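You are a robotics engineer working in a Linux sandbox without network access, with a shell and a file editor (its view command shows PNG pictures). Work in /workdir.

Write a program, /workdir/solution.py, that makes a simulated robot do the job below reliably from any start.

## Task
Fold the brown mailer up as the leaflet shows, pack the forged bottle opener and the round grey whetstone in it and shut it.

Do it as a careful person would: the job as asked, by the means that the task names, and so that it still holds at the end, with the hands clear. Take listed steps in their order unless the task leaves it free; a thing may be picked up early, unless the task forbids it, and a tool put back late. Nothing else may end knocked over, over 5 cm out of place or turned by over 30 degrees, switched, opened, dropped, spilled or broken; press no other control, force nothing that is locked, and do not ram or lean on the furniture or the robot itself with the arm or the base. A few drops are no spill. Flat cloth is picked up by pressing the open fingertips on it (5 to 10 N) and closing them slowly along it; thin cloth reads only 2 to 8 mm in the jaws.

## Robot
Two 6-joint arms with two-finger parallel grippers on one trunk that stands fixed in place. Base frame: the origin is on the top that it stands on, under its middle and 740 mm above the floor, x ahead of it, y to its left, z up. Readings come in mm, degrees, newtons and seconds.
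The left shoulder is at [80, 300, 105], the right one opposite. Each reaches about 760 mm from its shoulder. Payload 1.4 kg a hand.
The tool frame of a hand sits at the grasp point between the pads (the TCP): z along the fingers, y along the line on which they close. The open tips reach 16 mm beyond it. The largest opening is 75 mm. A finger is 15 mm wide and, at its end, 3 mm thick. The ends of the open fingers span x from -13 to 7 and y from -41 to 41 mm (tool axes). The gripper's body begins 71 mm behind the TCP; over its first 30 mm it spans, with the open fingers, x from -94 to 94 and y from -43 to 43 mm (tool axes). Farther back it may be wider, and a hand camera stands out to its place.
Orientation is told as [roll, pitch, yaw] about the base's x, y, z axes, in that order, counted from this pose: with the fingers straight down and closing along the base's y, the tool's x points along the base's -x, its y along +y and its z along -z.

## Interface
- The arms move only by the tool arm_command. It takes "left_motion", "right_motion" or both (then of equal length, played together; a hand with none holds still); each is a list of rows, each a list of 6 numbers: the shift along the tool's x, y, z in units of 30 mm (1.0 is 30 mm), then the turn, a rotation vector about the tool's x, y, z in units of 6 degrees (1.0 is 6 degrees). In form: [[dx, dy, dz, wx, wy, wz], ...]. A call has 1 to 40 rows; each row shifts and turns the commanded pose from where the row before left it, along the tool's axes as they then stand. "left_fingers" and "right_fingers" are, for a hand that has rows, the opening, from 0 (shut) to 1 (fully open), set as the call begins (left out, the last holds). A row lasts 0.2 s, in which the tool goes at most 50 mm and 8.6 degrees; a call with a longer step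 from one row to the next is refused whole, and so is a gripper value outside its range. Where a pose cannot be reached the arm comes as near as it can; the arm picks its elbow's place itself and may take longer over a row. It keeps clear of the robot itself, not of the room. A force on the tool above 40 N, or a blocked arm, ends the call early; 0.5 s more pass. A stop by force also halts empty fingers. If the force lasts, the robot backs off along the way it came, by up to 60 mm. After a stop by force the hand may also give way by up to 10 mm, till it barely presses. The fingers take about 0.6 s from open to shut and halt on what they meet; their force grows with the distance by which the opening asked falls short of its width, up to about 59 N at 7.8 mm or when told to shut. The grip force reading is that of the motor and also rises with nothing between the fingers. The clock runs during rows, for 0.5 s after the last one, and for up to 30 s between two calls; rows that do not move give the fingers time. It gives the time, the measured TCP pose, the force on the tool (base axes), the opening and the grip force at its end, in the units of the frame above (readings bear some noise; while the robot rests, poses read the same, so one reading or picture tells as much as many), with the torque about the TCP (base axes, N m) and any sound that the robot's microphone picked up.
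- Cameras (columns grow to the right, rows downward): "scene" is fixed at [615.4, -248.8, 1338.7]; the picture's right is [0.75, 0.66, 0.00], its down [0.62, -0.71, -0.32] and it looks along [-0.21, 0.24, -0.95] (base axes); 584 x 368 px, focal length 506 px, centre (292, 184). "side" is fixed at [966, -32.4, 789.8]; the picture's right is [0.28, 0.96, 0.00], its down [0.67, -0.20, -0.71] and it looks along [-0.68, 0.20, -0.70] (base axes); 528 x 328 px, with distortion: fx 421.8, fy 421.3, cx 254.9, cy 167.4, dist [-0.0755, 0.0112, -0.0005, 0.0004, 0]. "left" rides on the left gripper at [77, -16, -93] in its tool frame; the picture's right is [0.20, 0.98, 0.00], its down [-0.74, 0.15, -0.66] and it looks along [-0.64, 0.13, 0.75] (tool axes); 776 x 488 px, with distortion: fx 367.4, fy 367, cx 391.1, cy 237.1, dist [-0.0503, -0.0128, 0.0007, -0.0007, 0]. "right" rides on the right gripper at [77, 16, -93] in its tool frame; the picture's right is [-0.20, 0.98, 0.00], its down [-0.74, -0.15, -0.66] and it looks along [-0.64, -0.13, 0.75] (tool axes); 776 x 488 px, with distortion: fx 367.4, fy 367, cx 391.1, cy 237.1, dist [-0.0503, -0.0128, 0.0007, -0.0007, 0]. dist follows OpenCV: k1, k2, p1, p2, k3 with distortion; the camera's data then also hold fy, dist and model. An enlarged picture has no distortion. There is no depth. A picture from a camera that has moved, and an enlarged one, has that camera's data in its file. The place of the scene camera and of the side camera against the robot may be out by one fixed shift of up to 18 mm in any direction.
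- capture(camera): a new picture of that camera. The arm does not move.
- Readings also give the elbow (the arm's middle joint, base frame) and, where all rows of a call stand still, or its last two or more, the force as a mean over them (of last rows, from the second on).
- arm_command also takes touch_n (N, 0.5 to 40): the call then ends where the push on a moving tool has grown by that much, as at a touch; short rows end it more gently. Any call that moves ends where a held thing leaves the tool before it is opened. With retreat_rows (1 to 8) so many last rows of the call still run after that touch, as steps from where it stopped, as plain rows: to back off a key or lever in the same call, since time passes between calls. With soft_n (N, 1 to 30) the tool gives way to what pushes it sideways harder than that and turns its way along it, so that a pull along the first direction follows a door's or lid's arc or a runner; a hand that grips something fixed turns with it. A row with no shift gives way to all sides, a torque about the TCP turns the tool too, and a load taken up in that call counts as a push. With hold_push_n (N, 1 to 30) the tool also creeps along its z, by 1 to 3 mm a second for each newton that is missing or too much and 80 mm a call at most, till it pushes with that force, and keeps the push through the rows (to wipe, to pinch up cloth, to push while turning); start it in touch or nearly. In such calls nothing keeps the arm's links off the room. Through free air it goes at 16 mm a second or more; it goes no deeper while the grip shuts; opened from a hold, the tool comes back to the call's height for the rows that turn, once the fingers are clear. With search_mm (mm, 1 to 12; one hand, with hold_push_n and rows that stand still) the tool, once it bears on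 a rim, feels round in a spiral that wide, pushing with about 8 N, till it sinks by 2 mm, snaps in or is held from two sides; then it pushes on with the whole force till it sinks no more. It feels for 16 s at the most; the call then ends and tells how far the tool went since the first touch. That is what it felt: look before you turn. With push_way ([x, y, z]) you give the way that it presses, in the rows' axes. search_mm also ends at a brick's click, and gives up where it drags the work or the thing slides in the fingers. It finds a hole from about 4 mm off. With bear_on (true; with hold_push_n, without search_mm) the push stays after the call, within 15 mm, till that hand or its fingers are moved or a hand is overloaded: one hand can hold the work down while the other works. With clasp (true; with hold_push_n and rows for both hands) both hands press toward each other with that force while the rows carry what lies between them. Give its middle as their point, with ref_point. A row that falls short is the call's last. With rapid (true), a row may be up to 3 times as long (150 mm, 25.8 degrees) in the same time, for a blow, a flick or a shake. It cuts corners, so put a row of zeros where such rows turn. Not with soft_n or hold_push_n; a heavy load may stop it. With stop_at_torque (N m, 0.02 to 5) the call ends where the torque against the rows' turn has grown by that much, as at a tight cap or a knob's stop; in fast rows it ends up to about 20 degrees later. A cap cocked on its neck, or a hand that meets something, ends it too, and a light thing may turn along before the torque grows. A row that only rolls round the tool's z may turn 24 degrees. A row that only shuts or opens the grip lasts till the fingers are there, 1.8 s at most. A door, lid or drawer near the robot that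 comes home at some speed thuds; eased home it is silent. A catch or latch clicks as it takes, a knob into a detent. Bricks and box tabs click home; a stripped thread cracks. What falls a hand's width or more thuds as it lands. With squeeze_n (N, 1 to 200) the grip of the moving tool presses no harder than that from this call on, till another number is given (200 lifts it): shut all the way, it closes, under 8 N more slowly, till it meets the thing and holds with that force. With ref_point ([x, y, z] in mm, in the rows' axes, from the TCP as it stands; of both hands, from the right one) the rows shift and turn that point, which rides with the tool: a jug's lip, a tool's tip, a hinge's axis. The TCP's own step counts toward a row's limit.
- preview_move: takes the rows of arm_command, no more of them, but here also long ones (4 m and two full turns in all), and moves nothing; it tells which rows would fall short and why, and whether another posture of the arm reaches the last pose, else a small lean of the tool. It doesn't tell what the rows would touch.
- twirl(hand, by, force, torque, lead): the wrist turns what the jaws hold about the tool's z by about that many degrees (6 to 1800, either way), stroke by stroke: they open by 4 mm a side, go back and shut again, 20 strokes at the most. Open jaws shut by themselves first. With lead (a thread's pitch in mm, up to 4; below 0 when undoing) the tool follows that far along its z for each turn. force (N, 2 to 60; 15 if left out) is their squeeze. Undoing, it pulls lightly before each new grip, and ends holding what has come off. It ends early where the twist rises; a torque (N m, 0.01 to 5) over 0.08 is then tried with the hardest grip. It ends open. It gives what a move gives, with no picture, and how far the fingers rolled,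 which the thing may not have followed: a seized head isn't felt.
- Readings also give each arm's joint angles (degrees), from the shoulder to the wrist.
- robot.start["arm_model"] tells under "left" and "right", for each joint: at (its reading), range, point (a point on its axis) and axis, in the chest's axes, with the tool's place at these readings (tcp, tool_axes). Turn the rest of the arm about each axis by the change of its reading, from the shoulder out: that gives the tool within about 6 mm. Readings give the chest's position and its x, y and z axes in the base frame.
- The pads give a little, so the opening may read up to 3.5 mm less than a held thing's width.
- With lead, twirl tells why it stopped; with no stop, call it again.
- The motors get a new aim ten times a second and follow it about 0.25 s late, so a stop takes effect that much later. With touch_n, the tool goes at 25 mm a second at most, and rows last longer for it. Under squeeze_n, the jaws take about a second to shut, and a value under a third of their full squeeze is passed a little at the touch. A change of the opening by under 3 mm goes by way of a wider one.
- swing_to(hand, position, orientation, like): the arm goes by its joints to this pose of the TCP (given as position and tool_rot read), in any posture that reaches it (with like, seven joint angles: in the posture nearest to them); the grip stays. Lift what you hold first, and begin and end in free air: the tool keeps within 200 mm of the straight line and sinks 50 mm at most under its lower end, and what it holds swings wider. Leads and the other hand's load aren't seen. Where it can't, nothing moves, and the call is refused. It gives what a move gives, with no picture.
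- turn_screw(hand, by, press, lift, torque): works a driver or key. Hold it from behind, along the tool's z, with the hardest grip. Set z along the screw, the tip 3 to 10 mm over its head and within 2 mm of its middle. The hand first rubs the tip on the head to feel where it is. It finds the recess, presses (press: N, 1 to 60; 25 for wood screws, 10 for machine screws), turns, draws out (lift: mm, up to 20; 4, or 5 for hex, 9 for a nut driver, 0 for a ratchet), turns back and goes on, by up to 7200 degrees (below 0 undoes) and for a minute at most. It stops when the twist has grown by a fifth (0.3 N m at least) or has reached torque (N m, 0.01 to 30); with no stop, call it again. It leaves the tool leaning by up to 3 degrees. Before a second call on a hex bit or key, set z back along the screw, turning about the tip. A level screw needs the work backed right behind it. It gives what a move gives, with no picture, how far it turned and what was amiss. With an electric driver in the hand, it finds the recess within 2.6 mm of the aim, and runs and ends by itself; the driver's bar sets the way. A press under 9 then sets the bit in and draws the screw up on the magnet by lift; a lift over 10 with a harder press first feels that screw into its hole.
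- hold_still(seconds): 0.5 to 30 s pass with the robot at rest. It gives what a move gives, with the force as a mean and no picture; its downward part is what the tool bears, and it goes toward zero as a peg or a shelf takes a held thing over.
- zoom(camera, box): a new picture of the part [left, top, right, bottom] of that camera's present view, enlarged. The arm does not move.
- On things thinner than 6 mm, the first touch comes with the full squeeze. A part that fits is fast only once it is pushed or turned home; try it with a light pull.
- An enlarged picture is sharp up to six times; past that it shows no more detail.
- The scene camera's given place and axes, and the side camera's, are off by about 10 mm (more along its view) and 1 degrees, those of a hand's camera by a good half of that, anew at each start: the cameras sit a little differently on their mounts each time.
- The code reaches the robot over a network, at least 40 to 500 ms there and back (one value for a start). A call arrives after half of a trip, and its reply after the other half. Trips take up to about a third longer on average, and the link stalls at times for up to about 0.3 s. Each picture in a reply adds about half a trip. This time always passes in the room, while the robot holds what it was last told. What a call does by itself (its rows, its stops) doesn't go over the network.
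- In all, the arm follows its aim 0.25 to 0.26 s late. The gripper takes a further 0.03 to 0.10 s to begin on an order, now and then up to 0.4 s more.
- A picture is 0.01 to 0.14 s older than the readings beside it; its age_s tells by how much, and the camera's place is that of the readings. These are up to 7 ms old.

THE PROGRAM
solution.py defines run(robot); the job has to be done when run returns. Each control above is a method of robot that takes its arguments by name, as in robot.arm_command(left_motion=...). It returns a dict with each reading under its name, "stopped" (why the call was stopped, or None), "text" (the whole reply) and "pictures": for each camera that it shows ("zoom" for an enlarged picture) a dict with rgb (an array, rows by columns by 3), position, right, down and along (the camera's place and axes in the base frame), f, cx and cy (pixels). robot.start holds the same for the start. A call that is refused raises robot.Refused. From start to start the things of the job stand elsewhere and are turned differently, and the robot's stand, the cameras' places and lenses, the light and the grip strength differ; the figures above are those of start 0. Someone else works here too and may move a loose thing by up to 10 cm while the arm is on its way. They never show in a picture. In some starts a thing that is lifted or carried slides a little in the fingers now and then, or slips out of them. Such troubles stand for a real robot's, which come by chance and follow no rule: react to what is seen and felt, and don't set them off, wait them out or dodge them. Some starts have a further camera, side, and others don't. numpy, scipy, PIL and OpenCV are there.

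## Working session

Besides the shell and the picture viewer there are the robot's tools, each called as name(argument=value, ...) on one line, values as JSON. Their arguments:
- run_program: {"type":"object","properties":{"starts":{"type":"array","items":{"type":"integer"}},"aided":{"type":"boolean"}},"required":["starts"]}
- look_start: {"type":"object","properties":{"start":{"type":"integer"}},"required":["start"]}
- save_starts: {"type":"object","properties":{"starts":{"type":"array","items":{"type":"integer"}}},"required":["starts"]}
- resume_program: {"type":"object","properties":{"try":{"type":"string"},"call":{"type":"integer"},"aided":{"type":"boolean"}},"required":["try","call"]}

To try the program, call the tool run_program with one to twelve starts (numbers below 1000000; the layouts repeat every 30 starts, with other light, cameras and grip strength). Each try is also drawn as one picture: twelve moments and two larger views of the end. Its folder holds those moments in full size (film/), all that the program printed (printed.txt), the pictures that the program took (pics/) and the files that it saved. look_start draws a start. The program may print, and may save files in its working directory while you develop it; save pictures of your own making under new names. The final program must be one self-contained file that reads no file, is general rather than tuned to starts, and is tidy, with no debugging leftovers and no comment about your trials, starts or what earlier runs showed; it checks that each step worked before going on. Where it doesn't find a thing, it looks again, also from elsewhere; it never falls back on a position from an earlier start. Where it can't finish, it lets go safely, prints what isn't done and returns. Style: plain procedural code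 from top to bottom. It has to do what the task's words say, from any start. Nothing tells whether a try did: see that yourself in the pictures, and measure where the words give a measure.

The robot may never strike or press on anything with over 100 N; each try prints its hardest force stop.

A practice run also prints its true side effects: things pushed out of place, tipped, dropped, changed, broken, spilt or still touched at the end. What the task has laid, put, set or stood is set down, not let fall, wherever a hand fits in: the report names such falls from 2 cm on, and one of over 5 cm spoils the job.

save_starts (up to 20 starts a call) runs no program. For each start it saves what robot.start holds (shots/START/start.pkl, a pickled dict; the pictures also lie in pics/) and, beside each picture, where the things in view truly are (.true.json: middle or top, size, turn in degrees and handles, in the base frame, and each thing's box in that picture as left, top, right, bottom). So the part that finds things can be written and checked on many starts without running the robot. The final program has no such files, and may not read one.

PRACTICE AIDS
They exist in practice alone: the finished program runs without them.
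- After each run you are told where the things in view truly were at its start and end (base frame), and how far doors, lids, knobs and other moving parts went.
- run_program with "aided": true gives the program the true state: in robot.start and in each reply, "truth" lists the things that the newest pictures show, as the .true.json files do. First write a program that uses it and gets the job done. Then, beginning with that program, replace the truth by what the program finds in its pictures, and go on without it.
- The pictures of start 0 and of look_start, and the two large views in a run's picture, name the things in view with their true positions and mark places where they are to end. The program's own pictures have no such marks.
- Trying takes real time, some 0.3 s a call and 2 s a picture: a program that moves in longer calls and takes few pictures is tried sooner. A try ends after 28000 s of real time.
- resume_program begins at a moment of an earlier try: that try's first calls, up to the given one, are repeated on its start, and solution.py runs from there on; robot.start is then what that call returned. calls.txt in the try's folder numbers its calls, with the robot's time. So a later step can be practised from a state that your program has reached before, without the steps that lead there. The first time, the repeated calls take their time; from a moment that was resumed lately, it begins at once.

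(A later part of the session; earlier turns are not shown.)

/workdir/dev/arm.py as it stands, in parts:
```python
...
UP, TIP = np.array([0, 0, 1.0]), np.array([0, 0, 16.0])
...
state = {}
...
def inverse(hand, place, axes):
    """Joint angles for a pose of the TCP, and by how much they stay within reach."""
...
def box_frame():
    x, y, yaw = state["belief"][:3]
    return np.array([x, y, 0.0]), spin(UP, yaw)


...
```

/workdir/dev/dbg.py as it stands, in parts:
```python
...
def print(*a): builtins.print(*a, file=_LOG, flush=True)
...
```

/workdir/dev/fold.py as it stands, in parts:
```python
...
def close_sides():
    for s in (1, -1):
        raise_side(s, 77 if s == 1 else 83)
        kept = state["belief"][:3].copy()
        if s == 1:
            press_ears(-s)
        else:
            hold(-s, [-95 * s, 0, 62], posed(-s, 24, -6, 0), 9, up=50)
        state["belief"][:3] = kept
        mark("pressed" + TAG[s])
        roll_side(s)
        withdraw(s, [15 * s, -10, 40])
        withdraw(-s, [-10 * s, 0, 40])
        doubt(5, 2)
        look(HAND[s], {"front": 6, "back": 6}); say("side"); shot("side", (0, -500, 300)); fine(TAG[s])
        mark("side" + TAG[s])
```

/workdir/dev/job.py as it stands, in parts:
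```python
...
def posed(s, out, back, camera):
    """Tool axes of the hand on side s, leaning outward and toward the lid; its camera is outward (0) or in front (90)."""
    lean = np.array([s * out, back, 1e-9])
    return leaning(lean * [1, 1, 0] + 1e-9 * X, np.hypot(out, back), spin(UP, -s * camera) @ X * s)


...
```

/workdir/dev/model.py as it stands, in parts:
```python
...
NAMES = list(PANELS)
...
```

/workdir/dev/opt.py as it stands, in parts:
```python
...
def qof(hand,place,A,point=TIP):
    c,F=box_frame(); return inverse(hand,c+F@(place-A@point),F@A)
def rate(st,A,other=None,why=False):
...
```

```bash
cd /workdir; cat dev/model.py dev/fit.py dev/see.py dev/find.py
```

```text
import numpy as np
import cv2
from scipy.optimize import least_squares
from scipy.spatial.transform import Rotation


def spin(axis, degrees):
    """Rotation matrix about an axis."""
    axis = np.asarray(axis, float)
    return Rotation.from_rotvec(axis / np.linalg.norm(axis) * np.radians(degrees)).as_matrix()


def unit(v):
    v = np.asarray(v, float)
    return v / np.linalg.norm(v)


def mirrored(half):
    """A whole outline from its half on the +x side."""
    return half + [(-x, y) for x, y in reversed(half)]


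# The mailer's cut, lying flat: x along the box, y toward the lid. A panel has a
# parent, a point on its crease, the way it lies from that crease, and an outline.
CARD = 3.0
PANELS = {
    "base": (None, (0, 0), (0, 1), mirrored([(98.3, -52.5), (98.3, 52.5)])),
    "front": ("base", (0, -52.5), (0, -1), mirrored([(95.2, -111.1), (95.2, -52.5)])),
    "back": ("base", (0, 52.5), (0, 1), mirrored([(95.2, 52.5), (95.2, 111.4)])),
    "lid": ("back", (0, 111.4), (0, 1), mirrored([(87.6, 111.4), (87.6, 213.3)])),
    "tuck": ("lid", (0, 213.3), (0, 1), mirrored(
        [(82.4, 213.3), (82.4, 245), (80.4, 254), (74.5, 261.5), (61.5, 265.5)])),
}
EAR = [(95.2, 55.5), (139.7, 55.8), (142.9, 58.9), (142.9, 93.2), (118.2, 107.5), (95.2, 109)]
for tag, sx in (("+", 1), ("-", -1)):
    for name, parent, crease, outline in (
            ("front ear", "front", 95.2, [(x, -y) for x, y in reversed(EAR)]),
            ("back ear", "back", 95.2, EAR),
            ("outer", "base", 98.3, [(98.3, -53.4), (157.4, -53.5), (157.4, 53.5), (98.3, 53.4)]),
            ("top", "outer" + tag, 157.4, [(157.4, -49.6), (164.1, -49.3), (164.1, 49.3), (157.4, 49.6)]),
            ("inner", "top" + tag, 164.1, [(164.1, -49.3), (220.5, -46.5), (220.5, 46.5), (164.1, 49.3)]),
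            ("wing", "lid", 87.6, [(87.6, 114), (96.5, 115.3), (111.4, 124.2), (124.8, 138.6),
                                   (136.6, 157.1), (136.7, 188.3), (87.6, 206.1)])):
        PANELS[name + tag] = (parent, (sx * crease, 0), (sx, 0), [(sx * x, y) for x, y in outline][::sx])
NAMES = list(PANELS)
SLOTS = [[(sx * 89.2, sy * 16.5), (sx * 94, sy * 16.5), (sx * 94, sy * 38.5), (sx * 89.2, sy * 38.5)][::-sx * sy]
         for sx in (1, -1) for sy in (1, -1)]
NOTCH = [(-10.8 * np.cos(a), -111.1 + 10.8 * np.sin(a)) for a in np.linspace(0.1, np.pi - 0.1, 6)]


def panel_frames(folds):
    """Each panel's turn and shift from the flat cut, for fold angles in degrees."""
    turns, shifts = np.tile(np.eye(3), (len(NAMES), 1, 1)), np.zeros((len(NAMES), 3))
    for i, name in enumerate(NAMES[1:], 1):
        parent, (px, py), (dx, dy), _ = PANELS[name]
        j, a = NAMES.index(parent), np.radians(folds.get(name, 0.0))
        k = np.array([[0, 0, -dx], [0, 0, -dy], [dx, dy, 0.0]])
        turn = np.eye(3) + np.sin(a) * k + (1 - np.cos(a)) * k @ k
        pivot = np.array([px, py, CARD / 2])
        turns[i], shifts[i] = turns[j] @ turn, shifts[j] + turns[j] @ (pivot - turn @ pivot)
    return turns, shifts


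def inside(name, xy, margin=0.0):
    """Which flat points lie within a panel's outline."""
    a = np.array(PANELS[name][3], float)
    e = np.roll(a, -1, 0) - a
    n = np.stack([e[:, 1], -e[:, 0]], 1) / np.linalg.norm(e, axis=1)[:, None]
    return np.all(xy @ n.T - np.sum(a * n, 1) < margin, axis=-1)


def edge_samples(step):
    """Points along cut edges and creases: panel, place, outward normal, panel beyond a crease or -1."""
    rows = []
    loops = [(i, PANELS[name][3] + PANELS[name][3][:1]) for i, name in enumerate(NAMES)]
    loops += [(0, slot + slot[:1]) for slot in SLOTS] + [(1, NOTCH)]
    for i, loop in loops:
        joined = [j for j, other in enumerate(NAMES) if PANELS[other][0] == NAMES[i] or PANELS[NAMES[i]][0] == other]
        for a, b in zip(np.array(loop[:-1], float), np.array(loop[1:], float)):
            length = np.linalg.norm(b - a)
            normal = np.array([b[1] - a[1], a[0] - b[0]]) / length
            count = int(round(length / step))
            for t in (np.arange(count) + 0.5) / max(count, 1):
                p = a + t * (b - a)
                beyond = [j for j in joined if inside(NAMES[j], p + 0.7 * normal)]
                if NAMES[i] != "front" or loop is NOTCH or p[1] > -110 or abs(p[0]) > 12:
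                    rows.append((i, *p, *normal, beyond[0] if beyond else -1))
    rows = np.array(rows)
    return rows[:, 0].astype(int), rows[:, 1:3], rows[:, 3:5], rows[:, 5].astype(int)


def project(pic, points):
    """Pixels of points, and their depths."""
    d = (np.asarray(points, float) - pic["position"]) @ np.stack([pic["right"], pic["down"], pic["along"]], 1)
    z = np.maximum(d[..., 2], 1e-3)
    x, y = d[..., 0] / z, d[..., 1] / z
    if "dist" in pic:
        k1, k2, p1, p2, k3 = pic["dist"]
        r2 = np.minimum(x * x + y * y, 2.2)
        k = 1 + r2 * (k1 + r2 * (k2 + r2 * k3))
        x, y = x * k + 2 * p1 * x * y + p2 * (r2 + 2 * x * x), y * k + p1 * (r2 + 2 * y * y) + 2 * p2 * x * y
    return np.stack([pic["cx"] + pic["f"] * x, pic["cy"] + pic.get("fy", pic["f"]) * y], -1), d[..., 2]


def rays(pic, pixels):
    """Directions in which pixels look."""
    k = np.array([[pic["f"], 0, pic["cx"]], [0, pic.get("fy", pic["f"]), pic["cy"]], [0, 0, 1]], float)
    xy = cv2.undistortPoints(np.asarray(pixels, float).reshape(-1, 1, 2), k, np.asarray(pic.get("dist", np.zeros(5)), float))[:, 0]
    return xy[:, :1] * pic["right"] + xy[:, 1:] * pic["down"] + pic["along"]


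def moved(pic, turn, shift, about):
    """The picture with its camera turned about a point and shifted."""
    out = dict(pic)
    out["position"] = about + turn @ (pic["position"] - about) + shift
    for key in ("right", "down", "along"):
        out[key] = turn @ pic[key]
    return out


def sample(image, uv):
    """Values of an image at pixels of any shape."""
    flat = uv.reshape(-1, uv.shape[-2], 2).astype(np.float32)
    out = cv2.remap(image, flat[..., 0], flat[..., 1], cv2.INTER_LINEAR, borderMode=cv2.BORDER_REPLICATE)
    return out.reshape(uv.shape[:-1] + image.shape[2:])


def tint(rgb):
    """Log brightness and two log colour ratios."""
    g = np.log(rgb.astype(np.float32) + 6)
    return np.stack([g.mean(-1), g[..., 0] - g[..., 1], g[..., 1] - g[..., 2]], -1)


EDGES = edge_samples(4.0)


def hidden(eye, points, own, turns, shifts):
    """Which points (box frame) lie behind some panel other than their own."""
    out = np.zeros(len(points), bool)
    for i, name in enumerate(NAMES):
        e, p = (eye - shifts[i]) @ turns[i], (points - shifts[i]) @ turns[i]
        for level in (0.4, CARD - 0.4):
            t = (level - e[2]) / np.where(np.abs(p[:, 2] - e[2]) < 1e-6, 1e-6, p[:, 2] - e[2])
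            hit = e[:2] + t[:, None] * (p[:, :2] - e[:2])
            out |= (own != i) & (t > 0) & (t < 1) & inside(name, hit, 0.3) & (np.abs(p[:, 2] - level) > 2)
    return out


def outlines(eye, folds):
    """The edges that show from a place: panel, point and outward normal in the flat cut, and kind
    (0 a rim, 1 a flat crease, 2 a bent one)."""
    panel, xy, normal, beyond = EDGES
    turns, shifts = panel_frames(folds)
    eyes = np.einsum("nji,nj->ni", turns, eye - shifts)
    inner = eyes[:, 2] > CARD / 2
    bend = np.array([folds.get(name, 0.0) for name in NAMES])[np.maximum(panel, beyond)] * (beyond >= 0)
    mitre = CARD / 2 * np.tan(np.radians(np.minimum(bend, 100)) / 2) * np.where(inner[panel], -1, 1)
    near = np.c_[xy + normal * mitre[:, None], CARD * inner[panel]]
    alike = inner[panel] == inner[beyond]
    kind = np.where((beyond >= 0) & alike, 1 + (np.abs(bend) > 20), 0)
    keep = (beyond < 0) | alike | ~inner[panel]
    sight = eyes[panel] - near
    thick = (beyond < 0) & (np.sum(sight[:, :2] * normal, 1) > 0.3 * np.linalg.norm(sight, axis=1))
    far = near * [1, 1, -1] + [0, 0, CARD]
    panel, flat, normal, kind = (np.concatenate([a[keep], b[thick]]) for a, b in ((panel, panel), (near, far), (normal, normal), (kind, kind)))
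    shown = ~hidden(eye, np.einsum("nij,nj->ni", turns[panel], flat) + shifts[panel], panel, turns, shifts)
    return panel[shown], flat[shown], normal[shown], kind[shown]


def fit_edges(pic, colour, block, folds, keys, about, spread, x, reaches):
    """Draws the model onto the nearest edges; x holds the camera's turn and shift and the changes of the named folds."""
    height, width = colour.shape[:2]

    def guess(x):
        turn = Rotation.from_rotvec(np.radians(x[:3])).as_matrix()
        return moved(pic, turn, x[3:6], about), {**folds, **{k: folds.get(k, 0) + d for k, d in zip(keys, x[6:])}}

    def place(x, flat, index):
        cam, f = guess(x)
        turns, shifts = panel_frames(f)
        return project(cam, np.einsum("nij,nj->ni", turns[index], flat) + shifts[index])

    brown = None
    for reach in reaches:
        cam, f = guess(x)
        panel, flat, normal, kind = outlines(cam["position"], f)
        uv, depth = place(x, flat, panel)
        along = place(x, flat + np.c_[-normal[:, 1], normal[:, 0], 0 * depth], panel)[0] - uv
        inward = place(x, flat - np.c_[normal, 0 * depth], panel)[0] - uv
        across = np.stack([along[:, 1], -along[:, 0]], 1) / (np.linalg.norm(along, axis=1)[:, None] + 1e-9)
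        across *= -np.sign(np.sum(across * inward, 1))[:, None]
        scale = -np.sum(across * inward, 1)
        ok = (depth > 30) & (uv[:, 0] > 3) & (uv[:, 0] < width - 4) & (uv[:, 1] > 3) & (uv[:, 1] < height - 4)
        ok &= (scale > 0.05 * pic["f"] / np.maximum(depth, 1)) & (sample(block, np.clip(uv, -9, 2000)[None])[0] == 0)
        if ok.sum() < 12:
            return None
        index, flat, uv, across, scale, kind = panel[ok], flat[ok], uv[ok], across[ok], scale[ok], kind[ok, None]
        steps = np.arange(-reach - 8, reach + 8.1, 1.0)
        line = sample(colour, uv[:, None] + across[:, None] * steps[None, :, None])
        if brown is None or reach < 20:
            within = sample(colour, (uv - across * np.minimum(8 * scale, 25)[:, None])[None])[0]
            warm = within[within[:, 1] > 0.02]
            if len(warm) < 8:
                return None
            warm = warm[warm[:, 1] + warm[:, 2] >= np.percentile(warm[:, 1] + warm[:, 2], 40)]
            brown = np.median(warm, 0)
        like = np.clip(1.3 - np.hypot((line[..., 1] - brown[1]) / 0.16, (line[..., 2] - brown[2]) / 0.22), 0, 1)
        like *= np.clip((line[..., 0] - brown[0] + 1.3) / 0.4, 0, 1)
        n = 2 * reach + 1

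        def mean(a, lo, hi):
            return np.mean([a[:, 8 + k:8 + k + n] for k in range(lo, hi + 1)], 0)

        wide = 7 if reach > 15 else 3
        card_in, card_out = mean(like, -wide, -1), mean(like, 1, wide)
        jump = mean(line, 1, 1) - mean(line, -1, -1)
        sharp = np.sqrt(jump[..., 0] ** 2 + 2 * jump[..., 1] ** 2 + 2 * jump[..., 2] ** 2)
        valley = np.minimum(mean(line[..., 0], -8, -5), mean(line[..., 0], 5, 8)) - mean(line[..., 0], -1, 1)
        rim = np.clip(card_in - card_out, 0, 1) if reach > 15 else np.minimum(sharp * 4, 1 + sharp / 4) * card_in
        crease = np.where(kind == 2, np.minimum(sharp * 6, 1 + sharp / 4), np.clip(valley * 12, 0, 2)) * card_in * card_out
        score, offsets = np.where(kind == 0, rim, crease), steps[8:8 + n]
        best = np.argmax(score * np.exp(-0.5 * (offsets / reach) ** 2), 1)
        rows = np.arange(len(best))
        a, b, c = (score[rows, np.clip(best + k, 0, n - 1)] for k in (-1, 0, 1))
        found = offsets[best] + np.clip(0.5 * (a - c) / np.minimum(a - 2 * b + c, -1e-6), -0.5, 0.5)
        weight = np.clip((b - 0.2) / 0.5, 0, 1) * (best > 0) * (best < n - 1) * np.where(kind[:, 0] == 0, 1.0, 0.25)
        target = uv + across * found[:, None]
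        for tight in (0.6, 0.35, 0.25):
            now = place(x, flat, index)[0]
            miss = np.sum((target - now) * across, 1)
            slope = np.stack([np.sum((place(x + 0.05 * e, flat, index)[0] - now) * across, 1) / 0.05 for e in np.eye(len(x))], 1)
            noise = max(tight * reach, 1.0)
            w = weight / (1 + (miss / noise) ** 2) ** 2 / (2.5 * noise) ** 2
            info = slope.T @ (slope * w[:, None]) + np.diag(1 / spread ** 2)
            x = x + np.linalg.solve(info, slope.T @ (w * miss) - x / spread ** 2)
    cam, f = guess(x)
    good = (np.abs(miss) < 1.5) & (weight > 0.1)
    return {"camera": cam, "folds": f, "change": x, "cover": np.linalg.inv(info), "sd": np.sqrt(np.diag(np.linalg.inv(info))), "good": int(good.sum()),
            "merit": good.sum() - 0.3 * (~good).sum() - 2 * np.sum((x / spread) ** 2), "share": good.mean(), "seen": np.bincount(index, minlength=len(NAMES)),
            "hits": np.bincount(index[good], minlength=len(NAMES)), "marks": (now, good)}


def fit_view(pic, folds, loose, turn_sd, shift_sd, about, reaches, block):
    """Fits a camera (given in the box's frame) and the loose folds {name: spread} to a picture, from several first guesses."""
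    colour = tint(cv2.GaussianBlur(pic["rgb"], (0, 0), 0.8))
    spread = np.concatenate([np.broadcast_to(turn_sd, 3), np.broadcast_to(shift_sd, 3), list(loose.values())])
    fits, steps = [], np.diag(spread)

    def attempt(x, reaches):
        fit = fit_edges(pic, colour, block, folds, list(loose), about, spread, x, reaches)
        fits.extend([fit] if fit else [])
        return max(fits, key=lambda fit: fit["merit"], default=None)

    best = attempt(0 * spread, reaches)
    if best is None or best["share"] < 0.8:
        for step in (steps[3], -steps[3], steps[4], -steps[4]):
            best = attempt(step, reaches)
    if best is not None and best["share"] < 0.8:
        for step in np.r_[steps[6:], -steps[6:]]:
            best = attempt(best["change"] + step, (12, 6, 4, 3))
    return best


def finger_points(opening, side):
    """Corners of one finger in the tool's frame, section by section."""
    return np.array([[(x, side * (opening / 2 + y), z) for x in (x0, x1) for y in (y0, y1)] for z, x0, x1, y0, y1 in FINGER], float)


def tool_view(hand):
    """A new picture of a hand's camera, with the camera's place in the tool's frame."""
    pic = dict(call("capture", camera=hand)["pictures"][hand])
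    s = SIDE[hand]
    u, _, v = np.linalg.svd([[0.2028 * s, 0.9792, 0], [-0.7390, 0.1531 * s, -0.6561], [-0.6425, 0.1331 * s, 0.7547]])
    pic["right"], pic["down"], pic["along"] = u @ v
    pic["position"] = np.array([77.3, -15.7 * s, -93.2])
    return moved(pic, *state["mount"][hand], np.zeros(3))


def find_tip(pic, opening, side):
    """The middle of the last few pixels of a fingertip that is seen against the card."""
    tip, root = project(pic, [[3, side * (opening / 2 + 1.5), 16], [3, side * (opening / 2 + 4.5), -10]])[0]
    corner, ahead = tip.astype(int) - [60, 40], unit(tip - root)
    part = tint(cv2.GaussianBlur(pic["rgb"], (0, 0), 0.7))[corner[1]:corner[1] + 115, corner[0]:corner[0] + 120]
    warmth = cv2.GaussianBlur(part[..., 0] + part[..., 1] + part[..., 2], (0, 0), 1.0)
    level = (np.percentile(warmth, 3) + np.percentile(warmth, 60)) / 2
    blob = cv2.morphologyEx((warmth < level).astype(np.uint8), cv2.MORPH_OPEN, np.ones((5, 5), np.uint8))
    count, labels, stats, _ = cv2.connectedComponentsWithStats(blob)
    if count < 2:
        return None
    points = np.argwhere(labels == 1 + np.argmax(stats[1:, 4]))[:, ::-1]
    end = points[np.argsort(points @ ahead)[-30:]].mean(0) + corner
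    size = 4
    grid = (np.stack(np.meshgrid(*[np.arange(-16 * size, 16 * size + 1) / size] * 2), -1) + end)
    bright = sample(pic["rgb"].astype(np.float32), grid) @ np.array([0.6, 0.4, 0], np.float32)
    bright = cv2.GaussianBlur(bright, (0, 0), 2.0)
    near = np.linalg.norm(grid - end + 7 * ahead, axis=-1) < 3
    dark, light = np.median(bright[near]), np.median(bright[(grid - end) @ ahead > 7])
    if light < 1.25 * dark:
        return None
    blob = cv2.morphologyEx((bright < (dark + light) / 2).astype(np.uint8), cv2.MORPH_OPEN, np.ones((13, 13), np.uint8))
    labels = cv2.connectedComponents(blob)[1]
    points = grid[labels == np.median(labels[near])]
    return points[np.argsort(points @ ahead)[-70 * size * size:]].mean(0)


def find_mount(hand):
    """Finds how a hand's camera sits, from its open fingertips over the card."""
    state["mount"][hand] = np.eye(3), np.zeros(3)
    pic, opening = tool_view(hand), 75.0
    tips = [find_tip(pic, opening, side) for side in (-1, 1)]
    if tips[0] is None or tips[1] is None:
        return False
    marks = np.array([[TIP_MARK[0], side * (opening / 2 + TIP_MARK[1]), TIP_MARK[2]] for side in (-1, 1)])
    spread, x = np.array([0.4, 0.4, 0.4, 6, 6, 6]), np.zeros(6)

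    def mount(x):
        turn = Rotation.from_rotvec(np.radians(x[:3])).as_matrix()
        return turn, x[3:] + pic["position"] - turn @ pic["position"]

    def miss(x):
        return np.r_[(project(moved(pic, *mount(x), np.zeros(3)), marks)[0] - tips).ravel() / 0.5, x / spread]

    fit = least_squares(miss, x)
    state["mount"][hand] = mount(fit.x)
    return np.sum(fit.fun ** 2) < 60


TIP_MARK = (3.3, 1.8, 15.8)


def finger_mask(pic, opening):
    """Where the hand's own fingers are in its picture."""
    mask = np.zeros(pic["rgb"].shape[:2], np.uint8)
    for side in (-1, 1):
        sections = project(pic, finger_points(opening, side))[0]
        for a, b in zip(sections[:-1], sections[1:]):
            cv2.fillConvexPoly(mask, cv2.convexHull(np.clip(np.r_[a, b], -3000, 3000).astype(np.int32)), 1)
    mask[int(0.8 * len(mask)):] = 1
    return cv2.dilate(mask, np.ones((17, 17), np.uint8))


def doubt(place=0.0, yaw=0.0):
    """Allows that the box has moved by about that much."""
    state["spread"][:3, :3] += np.diag([place, place, yaw]) ** 2


def look(hand, loose=None, reaches=(24, 12, 6, 4, 3), share=0.35):
    """Fits the mailer in a hand's picture; corrects the box's place, the arm's offsets and the loose folds."""
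    pic = tool_view(hand)
    block, q = finger_mask(pic, width(hand)), joints_now(hand)
    own = slice(3, 9) if hand == "left" else slice(9, 15)
    change = np.abs(q - state["looked"][hand]).max()
    state["spread"][own, own] += np.eye(6) * (0.1 + 0.01 * min(change, 60)) ** 2
    state["looked"][hand] = q
    tip, axes = hand_pose(hand)
    slope, frame = np.zeros((6, 15)), box_frame()[1]
    arm = jacobian(hand, q + offsets(hand), TIP)
    slope[:3, own], slope[3:, own] = frame.T @ arm[3:], frame.T @ arm[:3]
    slope[3:, :2], slope[2, 2], slope[3:, 2] = -frame.T[:, :2], -1, -np.radians(np.cross(UP, tip))
    expected = slope @ state["spread"] @ slope.T
    sd = np.sqrt(np.diag(expected))
    fit = fit_view(moved(pic, axes, tip - axes @ TIP, np.zeros(3)), state["folds"], loose or {},
                   2 * sd[:3] + 0.5, 2 * sd[3:] + 1.5, tip, reaches, block)
    if fit is None or fit["good"] < 40 or fit["share"] < share:
        return None
    gain = state["spread"] @ slope.T @ np.linalg.inv(expected + fit["cover"][:6, :6] + np.diag([0.1] * 3 + [0.2] * 3) ** 2)
    state["belief"] += gain @ fit["change"][:6]
    state["spread"] = (np.eye(15) - gain @ slope) @ state["spread"]
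    state["folds"] = fit["folds"]
    return fit


def begin(robot):
    state.update(robot=robot, reply=robot.start, belief=np.zeros(15), folds={}, calibrated=set(),
                 spread=np.diag([15.0, 15, 2] + [0.7, 1, 1, 2.5, 2.5, 2.5] * 2) ** 2)
    state["scene error"] = np.zeros(3)
    for key in ("goal", "aim", "extra", "lead", "slack", "bias", "mount", "looked"):
        state[key] = {}
    for hand in SIDE:
        q = joints_now(hand)
        state["goal"][hand], state["looked"][hand], state["aim"][hand] = q, q, forward(hand, q)
        for key in ("extra", "lead", "bias"):
            state[key][hand] = np.zeros(6)
        state["slack"][hand] = np.array([0.33, 0.75, 0.5, 0.33, 0.5, 0.5])
        state["mount"][hand] = np.eye(3), np.zeros(3)


CARD_TINT = np.array([0.12, 0.17])


def robot_mask(pic, skip=None):
    """Where the robot stands in a picture."""
    limbs = [([10, 0, 0], [10, 0, 50], 55), ([10, 0, 0], [10, 0, 1000], 25)]
    for hand, s in SIDE.items():
        place, axes = forward(hand, joints_now(hand))
        foot, elbow, wrist = np.array([60, 300 * s, 0]), state["reply"][hand + "_elbow"], place - axes @ TOOL
        limbs += [(foot - [0, 70, 0], foot + [0, 70, 0], 45), (foot, foot + 130 * UP, 55), (foot + 105 * UP, elbow, 45)]
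        if hand != skip:
            limbs += [(elbow, wrist, 55), (wrist, place - 80 * axes[:, 2], 75), (wrist, place, 45), (wrist, place + axes @ [87, 0, -105], 25)]
    mask = np.zeros(pic["rgb"].shape[:2], np.uint8)
    for a, b, radius in limbs:
        for (u, v), depth in zip(*project(pic, np.linspace(a, b, 24))):
            if depth > 100 and max(abs(u), abs(v)) < 3000:
                cv2.circle(mask, (int(u), int(v)), int(pic["f"] * radius / depth), 1, -1)
    return mask


def picture(camera):
    """A new picture with its camera in the base frame, and with a mask of the robot."""
    if camera not in SIDE:
        pic = call("capture", camera=camera)["pictures"][camera]
        return {**pic, "mask": robot_mask(pic)}
    pic = tool_view(camera)
    place, axes = forward(camera, joints_now(camera) + offsets(camera))
    pic = {**moved(pic, axes, place, np.zeros(3)), "mask": finger_mask(pic, width(camera))}
    pic["mask"] |= robot_mask(pic, camera)
    return pic


def from_above(pic, centre, half, cell, height):
    """A picture laid out on a level plane round a place: its tints, and where they are valid."""
    steps = np.arange(-int(half / cell), int(half / cell) + 1) * cell
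    x, y = np.meshgrid(centre[0] + steps, centre[1] + steps)
    points = np.stack([x, y, np.full(x.shape, height)], -1)
    uv, depth = project(pic, points)
    rows, columns = pic["mask"].shape
    valid = (depth > 30) & (uv[..., 0] > 1) & (uv[..., 0] < columns - 2) & (uv[..., 1] > 1) & (uv[..., 1] < rows - 2)
    valid &= np.linalg.norm(points - pic["position"], axis=-1) < 4 * pic["position"][2]
    uv = np.clip(uv, -10, 2000)
    return sample(tint(cv2.GaussianBlur(pic["rgb"], (0, 0), 0.7)), uv), valid & (sample(pic["mask"], uv) == 0)


def best_match(evidence, shape, centre, cell, yaws):
    """The place, turn and score at which a stencil fits a map of evidence best."""
    middle, best = (len(shape) - 1) / 2, (-np.inf, None)
    for yaw in yaws:
        stencil = cv2.warpAffine(shape, cv2.getRotationMatrix2D((middle, middle), -float(yaw), 1), shape.shape)
        scores = cv2.matchTemplate(evidence.astype(np.float32), stencil, cv2.TM_CCORR)
        _, score, _, at = cv2.minMaxLoc(scores)
        if score > best[0]:
            best = score, np.r_[centre[:2] + (np.array(at) - (len(scores) - 1) / 2) * cell, yaw]
    return best[1], best[0] / np.abs(shape).sum()


def find_blank(pic, centre, reach, yaws):
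    """The flat mailer's place and turn near a place, from its colour against the table, and how well it fits."""
    cell, half = 5.0, 300
    steps = np.arange(-half, half + 1, cell)
    grid = np.stack(np.meshgrid(steps, steps), -1)
    card = np.any([inside(name, grid, 1.0) for name in NAMES], 0).astype(np.uint8)
    shape = card * np.where(cv2.erode(card, np.ones((13, 13))), 0.3, 1.0) - (cv2.dilate(card, np.ones((13, 13))) - card)
    colour, valid = from_above(pic, centre, half + reach, cell, CARD)
    if valid.sum() < 300:
        return None, 0.0
    bright = valid & (colour[..., 0] > np.percentile(colour[valid, 0], 85) - 0.45)
    counts = np.histogram2d(*colour[bright, 1:].T, bins=100, range=[[-0.3, 0.7]] * 2)[0]
    counts, (da, db) = cv2.GaussianBlur(counts, (0, 0), 2), np.round(CARD_TINT * 100).astype(int)
    pairs = counts[:-da, :-db] * counts[da:, db:]
    brown = np.array(np.unravel_index(pairs.argmax(), pairs.shape)) / 100 - 0.295 + CARD_TINT
    like = np.clip(3 - np.linalg.norm(colour[..., 1:] - brown, axis=-1) / 0.036, -1, 1)
    like[colour[..., 0] < np.median(colour[bright, 0]) - 0.8] = -0.3
    return best_match(like * valid, shape.astype(np.float32), np.array(centre, float), cell, yaws)
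```

```bash
cd /workdir; sed -i 's/hold(-s, \[-95 \* s, 0, 62\], posed(-s, 24, -6, 0), 9, up=50)/hold(-s, [-95 * s, 0, 62], posed(-s, 36, -6, 0), 9, up=50)/' dev/fold.py; python3 dev/build.py e24; time python3 dev/sim.py 245 4 -90 front=80 back=88 front_ear=85 back_ear=85 | grep -v "outer=" | cut -c1-200 | sed -E 's/ (lid|tuck|wing.)=[-0-9]+//g'
```

```text
holding #6 t12 L [-37 -59  33] w3 off [1 0 0] | box [245   3 -89] 1 0 front=77 back=83 fe+=83 be+=83 fe-=83 be-=83
shifted #9 t16 R [250   8  80] w24 off [0 0 0] L [-38 -60  33] w3 off [0 0 0] | box [244  33 -90] 1 0 ~front=77 ~back=79 ~fe+=82 ~be+=82 ~fe-=82 ~be-=82
tipped #10 t18 L [-57 -59  53] w3 off [-1  1 -1] | box [245  43 -90] 38 22 front=77 back=79 fe+=82 be+=82 outer-=22 fe-=82 be-=82
   SIM HIT {'right rail/inner+': 0.4}
lowered #12 t24 R [154  -5  18] w24 off [ 1  0 -2] L [-37 -62  32] w3 off [ 1 -2  0] | box [242  32 -90] 1 0 front=78 back=77 outer+=34 top+=13 inner+=12 fe+=81 be+=81 outer-=6 fe-=81 be-=81
raised #13 t26 R [125  -6  44] w24 off [ 1 -2 -2] | box [242  33 -90] 1 0 front=77 back=77 outer+=74 top+=6 inner+=6 fe+=85 be+=85 outer-=6 fe-=81 be-=81
over #15 t31 R [91 -5 47] w60 off [ 5 -3 -3] L [-40 -53  32] w3 off [-2 -2 -2] | box [242  33 -90] 1 0 front=92 back=77 outer+=90 top+=61 inner+=44 fe+=90 be+=92 fe-=80 be-=80
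caught #16 t32 R [87 -5 49] w48 off [ 4 -2 -3] L [-40 -53  31] w3 off [-2 -2 -2] | box [242  33 -91] 1 0 front=92 back=77 outer+=87 top+=62 inner+=49 fe+=90 be+=89 fe-=80 be-=80
MARK over+ 20
landed #25 t45 L [-103   -1   55] w52 off [-1 -1  0] | box [243  34 -90] 1 0 front=78 back=78 outer+=82 top+=64 inner+=50 fe+=88 be+=88 fe-=79 be-=79
pressed #26 t47 L [-102    0   51] w36 off [-4  0  0] | box [247  31 -88] 1 0 front=84 back=80 outer+=79 top+=65 inner+=50 fe+=88 be+=87 fe-=78 be-=79
pressed #27 t50 L [-99   3  46] w23 off [-4  3  0] | box [250  28 -88] 1 0 front=91 back=84 outer+=77 top+=64 inner+=54 fe+=89 be+=88 fe-=82 be-=83
MARK pressed+ 27
pinch #28 t53 R [89 -2 46] w41 off [ 3  1 -1] | box [252  28 -89] 1 0 front=80 back=92 outer+=83 top+=65 inner+=56 fe+=88 be+=90 fe-=84 be-=81
pinch #29 t55 R [86 -3 46] w35 off [-2  1  2] | box [251  29 -89] 1 0 front=80 back=92 outer+=84 top+=66 inner+=62 fe+=88 be+=90 fe-=84 be-=82
   SIM HIT {'left wrist motor/tuck': 1.6}
pinch #30 t58 R [88 -4 45] w30 off [-2  2  2] | box [252  29 -90] 1 0 front=79 back=91 outer+=89 top+=72 inner+=68 fe+=90 be+=90 fe-=83 be-=82
   SIM SELF 11 right wmotor/left wmotor
   SIM HIT {'left wrist motor/tuck': 1.2}
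pinch #31 t61 R [93 -6 44] w27 off [2 0 1] | box [251  30 -91] 1 0 front=80 back=90 outer+=90 top+=77 inner+=74 fe+=92 be+=90 fe-=83 be-=82
   SIM click +
   SIM HIT {'left wrist motor/tuck': 2.6}
shut #32 t62 R [95 -9 46] w12 off [ 0 -3  1] | box [252  32 -93] 2 0 front=80 back=90 outer+=90 top+=90 inner+=91 fe+=90 be+=90 outer-=1 fe-=86 be-=81
   SIM HIT {'left wrist motor/tuck': 2.6}
roll #33 t65 R [94 -6 47] w10 off [0 0 2] | box [255  32 -93] 2 0 front=81 back=90 outer+=90 top+=90 inner+=91 fe+=90 be+=90 outer-=1 fe-=85 be-=81
   SIM HIT {'left wrist motor/tuck': 2.4}
roll #34 t66 R [94 -3 47] w9 off [0 3 1] | box [256  32 -92] 2 0 front=81 back=90 outer+=90 top+=90 inner+=90 fe+=90 be+=90 outer-=1 fe-=85 be-=81
   SIM HIT {'left wrist motor/tuck': 2.3}
back #35 t69 R [94 -5 46] w11 off [ 0 -2 -1] | box [256  32 -92] 1 0 front=82 back=90 outer+=90 top+=90 inner+=90 fe+=90 be+=90 top-=-1 fe-=86 be-=81
   SIM HIT {'left wrist motor/tuck': 1.3}
back #36 t70 R [94 -5 46] w12 off [ 0 -2 -1] | box [256  32 -93] 1 0 front=82 back=89 outer+=90 top+=90 inner+=91 fe+=90 be+=90 top-=-1 fe-=86 be-=81
   SIM HIT {'left wrist motor/tuck': 1.2}
back #37 t72 R [94 -6 46] w14 off [ 1 -3 -1] | box [255  33 -93] 1 0 front=82 back=89 outer+=90 top+=90 inner+=91 fe+=90 be+=90 fe-=87 be-=80
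   SIM SELF 15 right wmotor/left wmotor
   SIM HIT {'left wrist motor/tuck': 1.4}
opened #38 t75 R [94 -3 47] w26 off [0 0 0] | box [255  33 -93] 1 0 front=82 back=89 outer+=90 top+=90 inner+=90 fe+=90 be+=90 fe-=88 be-=80
MARK rolled+ 38
   SIM HIT {'left wrist motor/tuck': 0.7}
   SIM HIT {'left wrist motor/tuck': 0.7}
   SIM HIT {'left wrist motor/tuck': 0.7}
home #41 t80 R [93 -5 64] w0 off [0 0 2] | box [255  33 -93] 1 0 front=82 back=89 outer+=90 top+=91 inner+=90 fe+=90 be+=90 top-=-1 fe-=87 be-=80
   SIM HIT {'left wrist motor/tuck': 1.7}
   SIM HIT {'left wrist motor/tuck': 1.1}
side #44 t86 | box [255  32 -93] 1 0 ~front=82 ~back=88 ~lid=5 ~tuck=1 ~outer+=90 ~top+=90 ~inner+=90 ~fe+=90 ~be+=90 ~fe-=85 ~be-=79
MARK side+ 44
holding #49 t95 R [ 38 -56  33] w3 off [0 0 0] | box [255  33 -93] 1 0 front=83 back=86 outer+=90 top+=90 inner+=90 fe+=90 be+=90 fe-=83 be-=79
shifted #52 t100 L [-250    6   80] w24 off [0 0 0] R [ 38 -56  33] w3 off [-1  0  0] | box [251 -26 -93] 1 0 ~front=83 ~back=82 ~outer+=90 ~top+=90 ~inner+=90 ~fe+=90 ~be+=90 ~fe-=82 ~be-=79
tipped #53 t102 R [ 57 -56  53] w3 off [ 1  1 -1] | box [252 -37 -93] 38 22 front=83 back=82 outer+=90 top+=90 inner+=90 fe+=90 be+=90 top-=-1 fe-=82 be-=79
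   SIM HIT {'left rail/inner-': 0.5}
lowered #55 t108 L [-154   -5   18] w24 off [-1  0 -1] R [ 38 -58  33] w3 off [ 0 -1  0] | box [250 -26 -93] 1 0 front=83 back=82 outer+=90 top+=90 inner+=90 fe+=90 be+=90 outer-=34 top-=14 inn
raised #56 t110 L [-124   -5   45] w24 off [ 0  0 -1] | box [250 -26 -93] 1 0 front=83 back=82 outer+=90 top+=90 inner+=90 fe+=90 be+=90 outer-=75 top-=6 inner-=6 fe-=87 be-=87
over #58 t114 L [-88  -6  48] w60 off [-2 -4 -3] R [ 41 -51  31] w3 off [ 3  0 -2] | box [251 -28 -92] 1 0 front=92 back=83 outer+=90 top+=90 inner+=90 fe+=90 be+=90 outer-=89 top-=60 inner-=44 
caught #59 t115 L [-87  -7  47] w48 off [-4 -4 -4] R [ 41 -51  31] w3 off [ 3  1 -2] | box [252 -28 -92] 1 0 front=92 back=83 outer+=90 top+=90 inner+=90 fe+=90 be+=90 outer-=81 top-=64 inner-=5
MARK over- 63
MARK pressed- 66
pinch #67 t130 L [-86  -5  47] w41 off [ 0 -1  0] | box [247 -26 -96] 1 0 front=82 back=82 outer+=90 top+=90 inner+=90 fe+=90 be+=91 outer-=81 top-=63 inner-=58 fe-=88 be-=88
pinch #68 t133 L [-86  -4  46] w35 off [2 0 2] | box [248 -26 -96] 1 0 front=82 back=82 outer+=90 top+=90 inner+=90 fe+=91 be+=91 outer-=85 top-=66 inner-=61 fe-=89 be-=89
pinch #69 t136 L [-89  -4  44] w30 off [1 1 2] | box [248 -25 -96] 1 0 front=82 back=82 outer+=90 top+=90 inner+=90 fe+=90 be+=90 outer-=90 top-=73 inner-=66 fe-=90 be-=90
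   SIM SELF 10 right fore/left fore
pinch #70 t138 L [-90  -6  43] w27 off [2 0 0] | box [248 -30 -95] 1 0 front=82 back=82 outer+=90 top+=90 inner+=90 fe+=90 be+=90 outer-=89 top-=81 inner-=72 fe-=90 be-=90
   SIM click -
   SIM SELF 14 right fore/left wmotor
shut #71 t140 L [-86  -2  51] w11 off [8 3 6] | box [259 -38 -90] 5 2 front=82 back=82 outer+=90 top+=90 inner+=90 fe+=90 be+=90 outer-=90 top-=90 inner-=91 fe-=90 be-=90
   SIM SELF 10 right fore/left wmotor
roll #72 t142 L [-85   0  51] w9 off [9 6 6] | box [261 -40 -90] 5 2 front=82 back=82 outer+=90 top+=90 inner+=90 fe+=90 be+=90 outer-=90 top-=90 inner-=90 fe-=90 be-=90
   SIM SELF 12 right fore/left fore
back #73 t143 L [-85  -2  45] w11 off [ 0 -3 -6] | box [259 -41 -90] 1 0 front=82 back=82 outer+=90 top+=90 inner+=90 fe+=90 be+=90 outer-=90 top-=90 inner-=90 fe-=90 be-=90
   SIM SELF 9 right fore/left fore
back #74 t145 L [-84  -5  45] w12 off [ 0 -5 -6] | box [258 -42 -89] 1 0 front=82 back=82 outer+=90 top+=90 inner+=90 fe+=90 be+=90 outer-=90 top-=90 inner-=91 fe-=90 be-=90
   SIM SELF 9 right fore/left fore
back #75 t147 L [-84  -6  45] w13 off [ 1 -6 -6] | box [257 -42 -89] 1 0 front=82 back=82 outer+=90 top+=90 inner+=90 fe+=90 be+=90 outer-=90 top-=90 inner-=91 fe-=90 be-=90
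   SIM SELF 5 right fore/left fore
opened #76 t150 L [-85   0  51] w26 off [0 0 0] | box [257 -42 -89] 1 0 front=82 back=82 outer+=90 top+=90 inner+=90 fe+=90 be+=90 outer-=90 top-=90 inner-=90 fe-=90 be-=90
MARK rolled- 76
home #79 t155 L [-93   4  64] w0 off [0 9 2] | box [ 245  -43 -102] 1 0 front=82 back=82 outer+=90 top+=90 inner+=90 fe+=90 be+=90 outer-=90 top-=91 inner-=90 fe-=90 be-=90
side #82 t161 | box [ 235  -40 -109] 1 0 ~front=82 ~back=82 ~lid=-1 ~outer+=90 ~top+=90 ~inner+=90 ~fe+=90 ~be+=90 ~outer-=90 ~top-=90 ~inner-=90 ~fe-=90 ~be-=90
MARK side- 82
 sim 161 s, real 23 s
real	0m23.724s
user	0m23.314s
sys	0m0.210s
```

```bash
cd /workdir; cat dev/selfc.py; cat dev/clear.py | head -40; cat > tmp/o1.py <<'EOF'
exec(open('/workdir/dev/opt.py').read())
state['belief']=np.zeros(15)
res=[]
for bx,by in ((250,26),):
  state['belief'][:3]=[bx,by,-90]
  W=[inverse('left',*(lambda c,F,A:(c+F@(np.array([-90,-5,45.])-A@TIP),F@A))(*box_frame(),posed(-1,o,-27,90)))[0] for o in (8,0,-8,-13,-17)]
  state['belief'][:3]=[bx,-by,-90]
  W=[inverse('left',*(lambda c,F,A:(c+F@(np.array([-90,-5,45.])-A@TIP),F@A))(*box_frame(),posed(-1,o,-27,90)))[0] for o in (8,0,-8,-13,-17)]
  F={n:90. for n in NAMES[1:]}; F.update({'lid':0,'tuck':0,'wing+':0,'wing-':0,'front':84,'back':85})
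  for y in (-30,0):
   for out in (20,28,36,44,52):
    for back in (-24,-12,0,12):
      for cam in (-45,0,45,90):
        A=posed(1,out,back,cam); st={'at':np.array([95,y,62.]),'folds':F}
        q,room=qof('right',st['at'],A)
        if room<3: continue
        m=min(M(w,q) for w in W)
        res.append((m[0],y,out,back,cam,m[1],round(room),rate(st,A,why=True)))
for r in sorted(res,reverse=True)[:25]: print(*[round(x) if isinstance(x,float) else x for x in r])
EOF
python3 tmp/o1.py
```

```text
"""margin to the controller's own-body check, from a capsule fit to previews"""
import pickle,numpy as np
def make(G):
    about,SIDE,UPPER,FORE,WRIST,TOOL,FB=[G[k] for k in('about','SIDE','UPPER','FORE','WRIST','TOOL','FORE_BEND')]
    x=pickle.load(open('/workdir/tmp/caps.pkl','rb')); N='base plate link1 upper fore wrist wmotor motor railA railB fingA fingB cam stalk post pole'.split(); Lk=[0,0,1,2,3,4,4,6,6,6,6,6,6,6,-1,-1]
    hand=N[5:14]; mov=N[4:14]
    PB=[((h,a),(h,b)) for h in SIDE for a in hand for b in N[:4]]+[((h,a),(h,b)) for h in SIDE for a in mov for b in N[14:]]+[(('right',a),('left',b)) for a in mov for b in mov]
    ix=lambda k:N.index(k[1])+(16 if k[0]=='right' else 0); I=np.array([[ix(a),ix(b)] for a,b in PB]); r=np.r_[x[:,6],x[:,6]]
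    def ends(hand,q):
        s,q=SIDE[hand],np.radians(q); a,b,c=q[1],q[1]+q[2]-FB,q[1]+q[2]+q[3]; sw=about(2,-s*q[0]); o=np.array([60,300*s,105.]); sh=o+sw@[20,0,0]
        Ra,Rb,Rc=sw@about(1,a),sw@about(1,b),sw@about(1,c); el=sh+Ra[:,2]*UPPER; w1=el+Rb[:,2]*FORE; w2=w1+Rc[:,2]*WRIST; Ry=Rc@about(0,-s*(q[4]-np.pi/2)); Rt=Ry@about(2,-s*q[5]); M=np.diag([1,-s,1.])
        F=[(o,M),(o,sw@M),(sh,Ra@M),(w1,Rb@M),(w2,Rc@M),(w2,Ry@M),(w2+Rt@TOOL,Rt@M),(np.zeros(3),M)]
        return np.array([[F[l][0]+F[l][1]@p[k:k+3] for k in(0,3)] for l,p in zip(Lk,x)])
    def margin(ql,qr):
        E=np.r_[ends('left',ql),ends('right',qr)]; a,b,c,d=E[I[:,0],0],E[I[:,0],1],E[I[:,1],0],E[I[:,1],1]
        u,v,w=b-a,d-c,a-c; A,B,C,D,Ee=[np.sum(p*q,-1) for p,q in((u,u),(u,v),(v,v),(u,w),(v,w))]
        s=np.clip((B*Ee-C*D)/(A*C-B*B+1e-9),0,1); t=np.clip((B*s+Ee)/(C+1e-9),0,1); s=np.clip((B*t-D)/(A+1e-9),0,1)
        m=np.linalg.norm(w+s[:,None]*u-t[:,None]*v,axis=-1)-r[I[:,0]]-r[I[:,1]]; i=m.argmin()
        return m[i],'%s %s/%s %s'%(*PB[i][0],*PB[i][1])
    return margin
"""clearance between the hand and the panels"""
exec(''.join(open(f'/workdir/dev/{p}.py').read() for p in('model','fit','arm','see','job')))
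np.set_printoptions(precision=1,suppress=True,linewidth=220)
state['folds']={}; state['belief']=np.r_[BENCH,np.zeros(12)]
def _box(x0,x1,y0,y1,z0,z1,d=5):
    g=np.stack(np.meshgrid(*[np.linspace(a,b,max(int((b-a)/d)+1,2)) for a,b in((x0,x1),(y0,y1),(z0,z1))]),-1).reshape(-1,3)
    return g[np.any(np.isclose(g,[x0,y0,z0])|np.isclose(g,[x1,y1,z1]),1)]
_C={}
def hand_points(hand,w):
    if (hand,w) in _C: return _C[hand,w]
    F=np.array(FINGER+[(-71,-85,10,0,26)],float); P={}; s=SIDE[hand]
    for sd in(-1,1):
        pts=[]
        for z in np.r_[np.arange(16,-20,-2.),np.arange(-20,-72,-4.)]:
            x0,x1,y0,y1=[np.interp(-z,-F[:,0],F[:,k]) for k in(1,2,3,4)]; q=_box(x0,x1,y0,y1,z,z,2.5 if z>-20 else 4); q=np.unique(q,axis=0)
            q=q[np.isclose(q[:,0],x0)|np.isclose(q[:,0],x1)|np.isclose(q[:,1],y0)|np.isclose(q[:,1],y1)]; q[:,1]=sd*(q[:,1]+w/2); pts.append(q)
        P['f%+d'%sd]=np.vstack(pts)
    P['rail']=_box(-94,10,-43,43,-92,-71); P['motor']=_box(-72,-16,-28,28,-195,-92,7); P['cam']=np.r_[_box(70,104,-16*s-17,-16*s+17,-122,-86),_box(-20,70,-8*s-10,-8*s+10,-126,-108,7)]
    _C[hand,w]=P; return P
def pdist(name,q):
    a=np.array(PANELS[name][3],float); e=np.roll(a,-1,0)-a; d=q[:,None,:2]-a; t=np.clip(np.sum(d*e,-1)/np.sum(e*e,1),0,1)
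    r=np.linalg.norm(d-t[...,None]*e,axis=-1).min(1)*~inside(name,q[:,:2]); return np.hypot(r,np.maximum(abs(q[:,2]-1.5)-1.5,0))
def clearance(hand,wp,w,folds,names=NAMES,far=12):
    place,axes,point,_=wp; T,S=panel_frames(folds); out={}
    for k,P in hand_points(hand,w).items():
        Q=(P-point)@axes.T+place
        if Q[:,2].min()<far: out[k,'table']=Q[:,2].min()
        for n in names:
            i=NAMES.index(n); q=(Q-S[i])@T[i]; q=q[abs(q[:,2]-1.5)<far]
            if len(q):
                d=pdist(n,q).min()
                if d<far: out[k,n]=d
    return out
def show(c): return ' '.join('%s/%s=%.0f'%(*k,v) for k,v in sorted(c.items(),key=lambda t:t[1]))
54 0 52 12 90 right fingA/left wmotor 35 f+1/wing+=0.0 f-1/outer+=3.2 f-1/top+=3.5
52 -30 52 12 90 right fingA/left wmotor 35 f+1/wing+=0.0 f-1/outer+=3.2 f-1/top+=3.5
51 -30 44 0 90 right fingA/left wmotor 36 rail/wing+=0.6 f-1/outer+=4.6 self right stalk/right link1=5.5
50 0 52 -12 90 right stalk/right link1 28 f+1/wing+=0.4 f-1/top+=3.6 f-1/outer+=3.8
50 0 52 0 90 right fingA/left wmotor 37 f+1/wing+=0.0 f-1/top+=4.1 f+1/outer+=5.2
50 -30 52 0 90 right stalk/right link1 32 rail/wing+=0.9 f-1/top+=4.1 self right stalk/right link1=4.1
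47 -30 36 0 90 right fingA/left wmotor 39 rail/wing+=0.5 rail/lid=2.2 rail/tuck=2.8
47 0 44 12 90 right fingA/left wmotor 35 f+1/wing+=0.0 f-1/outer+=3.5 f-1/top+=3.5
47 0 44 -12 90 right fingA/left wmotor 32 f+1/wing+=0.1 f-1/top+=3.7 f-1/outer+=4.1
46 -30 28 0 90 right fingA/left wmotor 40 rail/wing+=0.2 rail/lid=1.0 rail/tuck=1.5
46 0 28 12 90 right fingA/left wmotor 29 f-1/wing+=0.0 rail/lid=1.0 rail/tuck=1.6
45 -30 44 12 90 right fingA/left wmotor 37 f+1/wing+=0.0 rail/lid=3.2 f-1/outer+=3.5
45 0 28 12 45 right fingA/left wmotor 29 f-1/lid=0.0 rail/tuck=0.0 f-1/wing+=0.0
44 0 36 12 45 right railA/left wmotor 32 f+1/lid=0.0 rail/tuck=0.0 f-1/wing+=0.0
44 0 36 12 90 right fingA/left wmotor 32 f-1/wing+=0.0 rail/lid=2.1 rail/tuck=2.8
44 0 28 -12 90 right fingA/left wmotor 40 f-1/wing+=0.0 rail/tuck=1.9 rail/lid=2.0
44 -30 28 12 90 right fingA/left wmotor 31 f-1/wing+=0.0 rail/lid=0.8 rail/tuck=1.7
43 0 36 -12 90 right fingA/left wmotor 36 f+1/wing+=0.0 rail/lid=3.0 f-1/outer+=4.4
43 0 44 0 90 right fingA/left wmotor 42 f+1/wing+=0.0 f-1/outer+=4.6 reach=6.9
42 -30 36 12 90 right fingA/left wmotor 34 f-1/wing+=0.0 rail/lid=1.9 rail/tuck=2.8
42 -30 44 -24 -45 right wmotor/right link1 11 reach=1.8 f+1/outer+=3.3 self right wmotor/right link1=3.5
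41 -30 52 -12 -45 right fore/left fore 13 reach=2.2 self right wmotor/right link1=4.0 f+1/outer+=4.2
41 0 28 0 90 right fingA/left wmotor 40 f-1/wing+=0.0 rail/lid=1.0 rail/tuck=1.5
41 0 52 -24 -45 right wmotor/left fore 7 reach=1.2 f+1/outer+=3.1 f+1/top+=3.2
41 0 20 12 45 right wmotor/left wmotor 25 f-1/lid=0.0 rail/tuck=0.0 f-1/wing+=0.0
```

```bash
cd /workdir; sed -i 's/for back in (-24,-12,0,12)/for back in (-27,-20,-12,0)/; s/for cam in (-45,0,45,90)/for cam in (-45,-20,0,20,45,70,90)/; s/for r in sorted(res,reverse=True)\[:25\]/res=[r for r in res if float(r[-1].split("=")[1].split()[0])>=2]\nfor r in sorted(res,reverse=True)[:25]/' tmp/o1.py; python3 tmp/o1.py
```

```text
46 -30 36 -27 -45 right wmotor/left fore 15 reach=2.5 f+1/outer+=3.4 f+1/inner+=4.2
43 -30 20 -27 -45 right fingB/left wmotor 27 f+1/outer+=3.7 f+1/inner+=3.8 reach=4.4
41 -30 52 -12 -45 right fore/left fore 13 reach=2.2 self right wmotor/right link1=4.0 f+1/outer+=4.2
40 0 52 -27 90 right stalk/right link1 15 reach=2.5 f-1/top+=2.9 f-1/outer+=3.0
39 -30 28 -27 -45 right wmotor/left fore 21 reach=3.4 f+1/outer+=3.6 f+1/inner+=3.9
36 -30 44 -12 90 right railA/left wmotor 26 rail/wing+=2.8 f-1/top+=3.7 f-1/outer+=4.1
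35 -30 28 -12 90 right railA/left wmotor 35 rail/wing+=2.4 f-1/outer+=4.1 f+1/inner+=5.5
35 -30 52 -12 90 right stalk/right link1 22 self right stalk/right link1=2.9 rail/wing+=3.1 f-1/top+=3.6
35 0 44 -27 90 right railA/left wmotor 19 f-1/top+=2.9 f-1/wing+=3.1 f-1/outer+=3.2
35 -30 44 -20 -45 right wmotor/left fore 13 reach=2.2 f+1/outer+=3.5 self right wmotor/right link1=4.1
33 -30 36 -12 90 right railA/left wmotor 31 rail/wing+=2.4 f-1/outer+=4.4 reach=5.1
32 -30 36 -27 -20 right wmotor/left fore 18 reach=3.1 f+1/outer+=3.5 f+1/top+=4.3
31 -30 44 -27 -20 right railA/left fore 13 reach=2.2 f+1/outer+=3.2 f+1/top+=4.3
31 0 52 -27 0 right railA/left fore 12 reach=2.0 cam/table=2.4 f+1/outer+=3.2
31 -30 52 -20 90 right stalk/right link1 16 self right stalk/right link1=2.5 reach=2.7 f-1/top+=3.3
29 0 36 -27 90 right railA/left wmotor 24 f-1/outer+=2.8 f-1/top+=2.9 f-1/wing+=3.1
29 -30 52 -20 20 right stalk/right link1 16 self right stalk/right link1=2.4 reach=2.7 cam/table=2.7
28 -30 52 -12 0 right railA/left wmotor 20 cam/table=3.2 reach=3.3 f+1/outer+=4.0
28 0 52 -12 -45 right railA/left fore 17 reach=2.8 f+1/outer+=4.2 f+1/top+=4.3
27 -30 44 -20 90 right railA/left wmotor 21 f-1/top+=3.3 reach=3.4 self right stalk/right link1=3.7
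26 0 52 -27 20 right railA/left wmotor 14 cam/table=2.1 reach=2.3 f+1/top+=3.3
25 -30 52 0 -20 right railA/left fore 26 cam/table=3.5 f-1/top+=4.1 reach=4.4
25 -30 52 -20 0 right railA/left fore 14 reach=2.4 cam/table=2.8 f+1/outer+=3.6
24 0 52 -12 -20 right railA/left fore 21 reach=3.5 cam/table=3.6 f+1/outer+=3.8
23 -30 28 -12 70 right railA/left wmotor 37 rail/wing+=2.1 f-1/outer+=4.5 self right stalk/right link1=4.7
```

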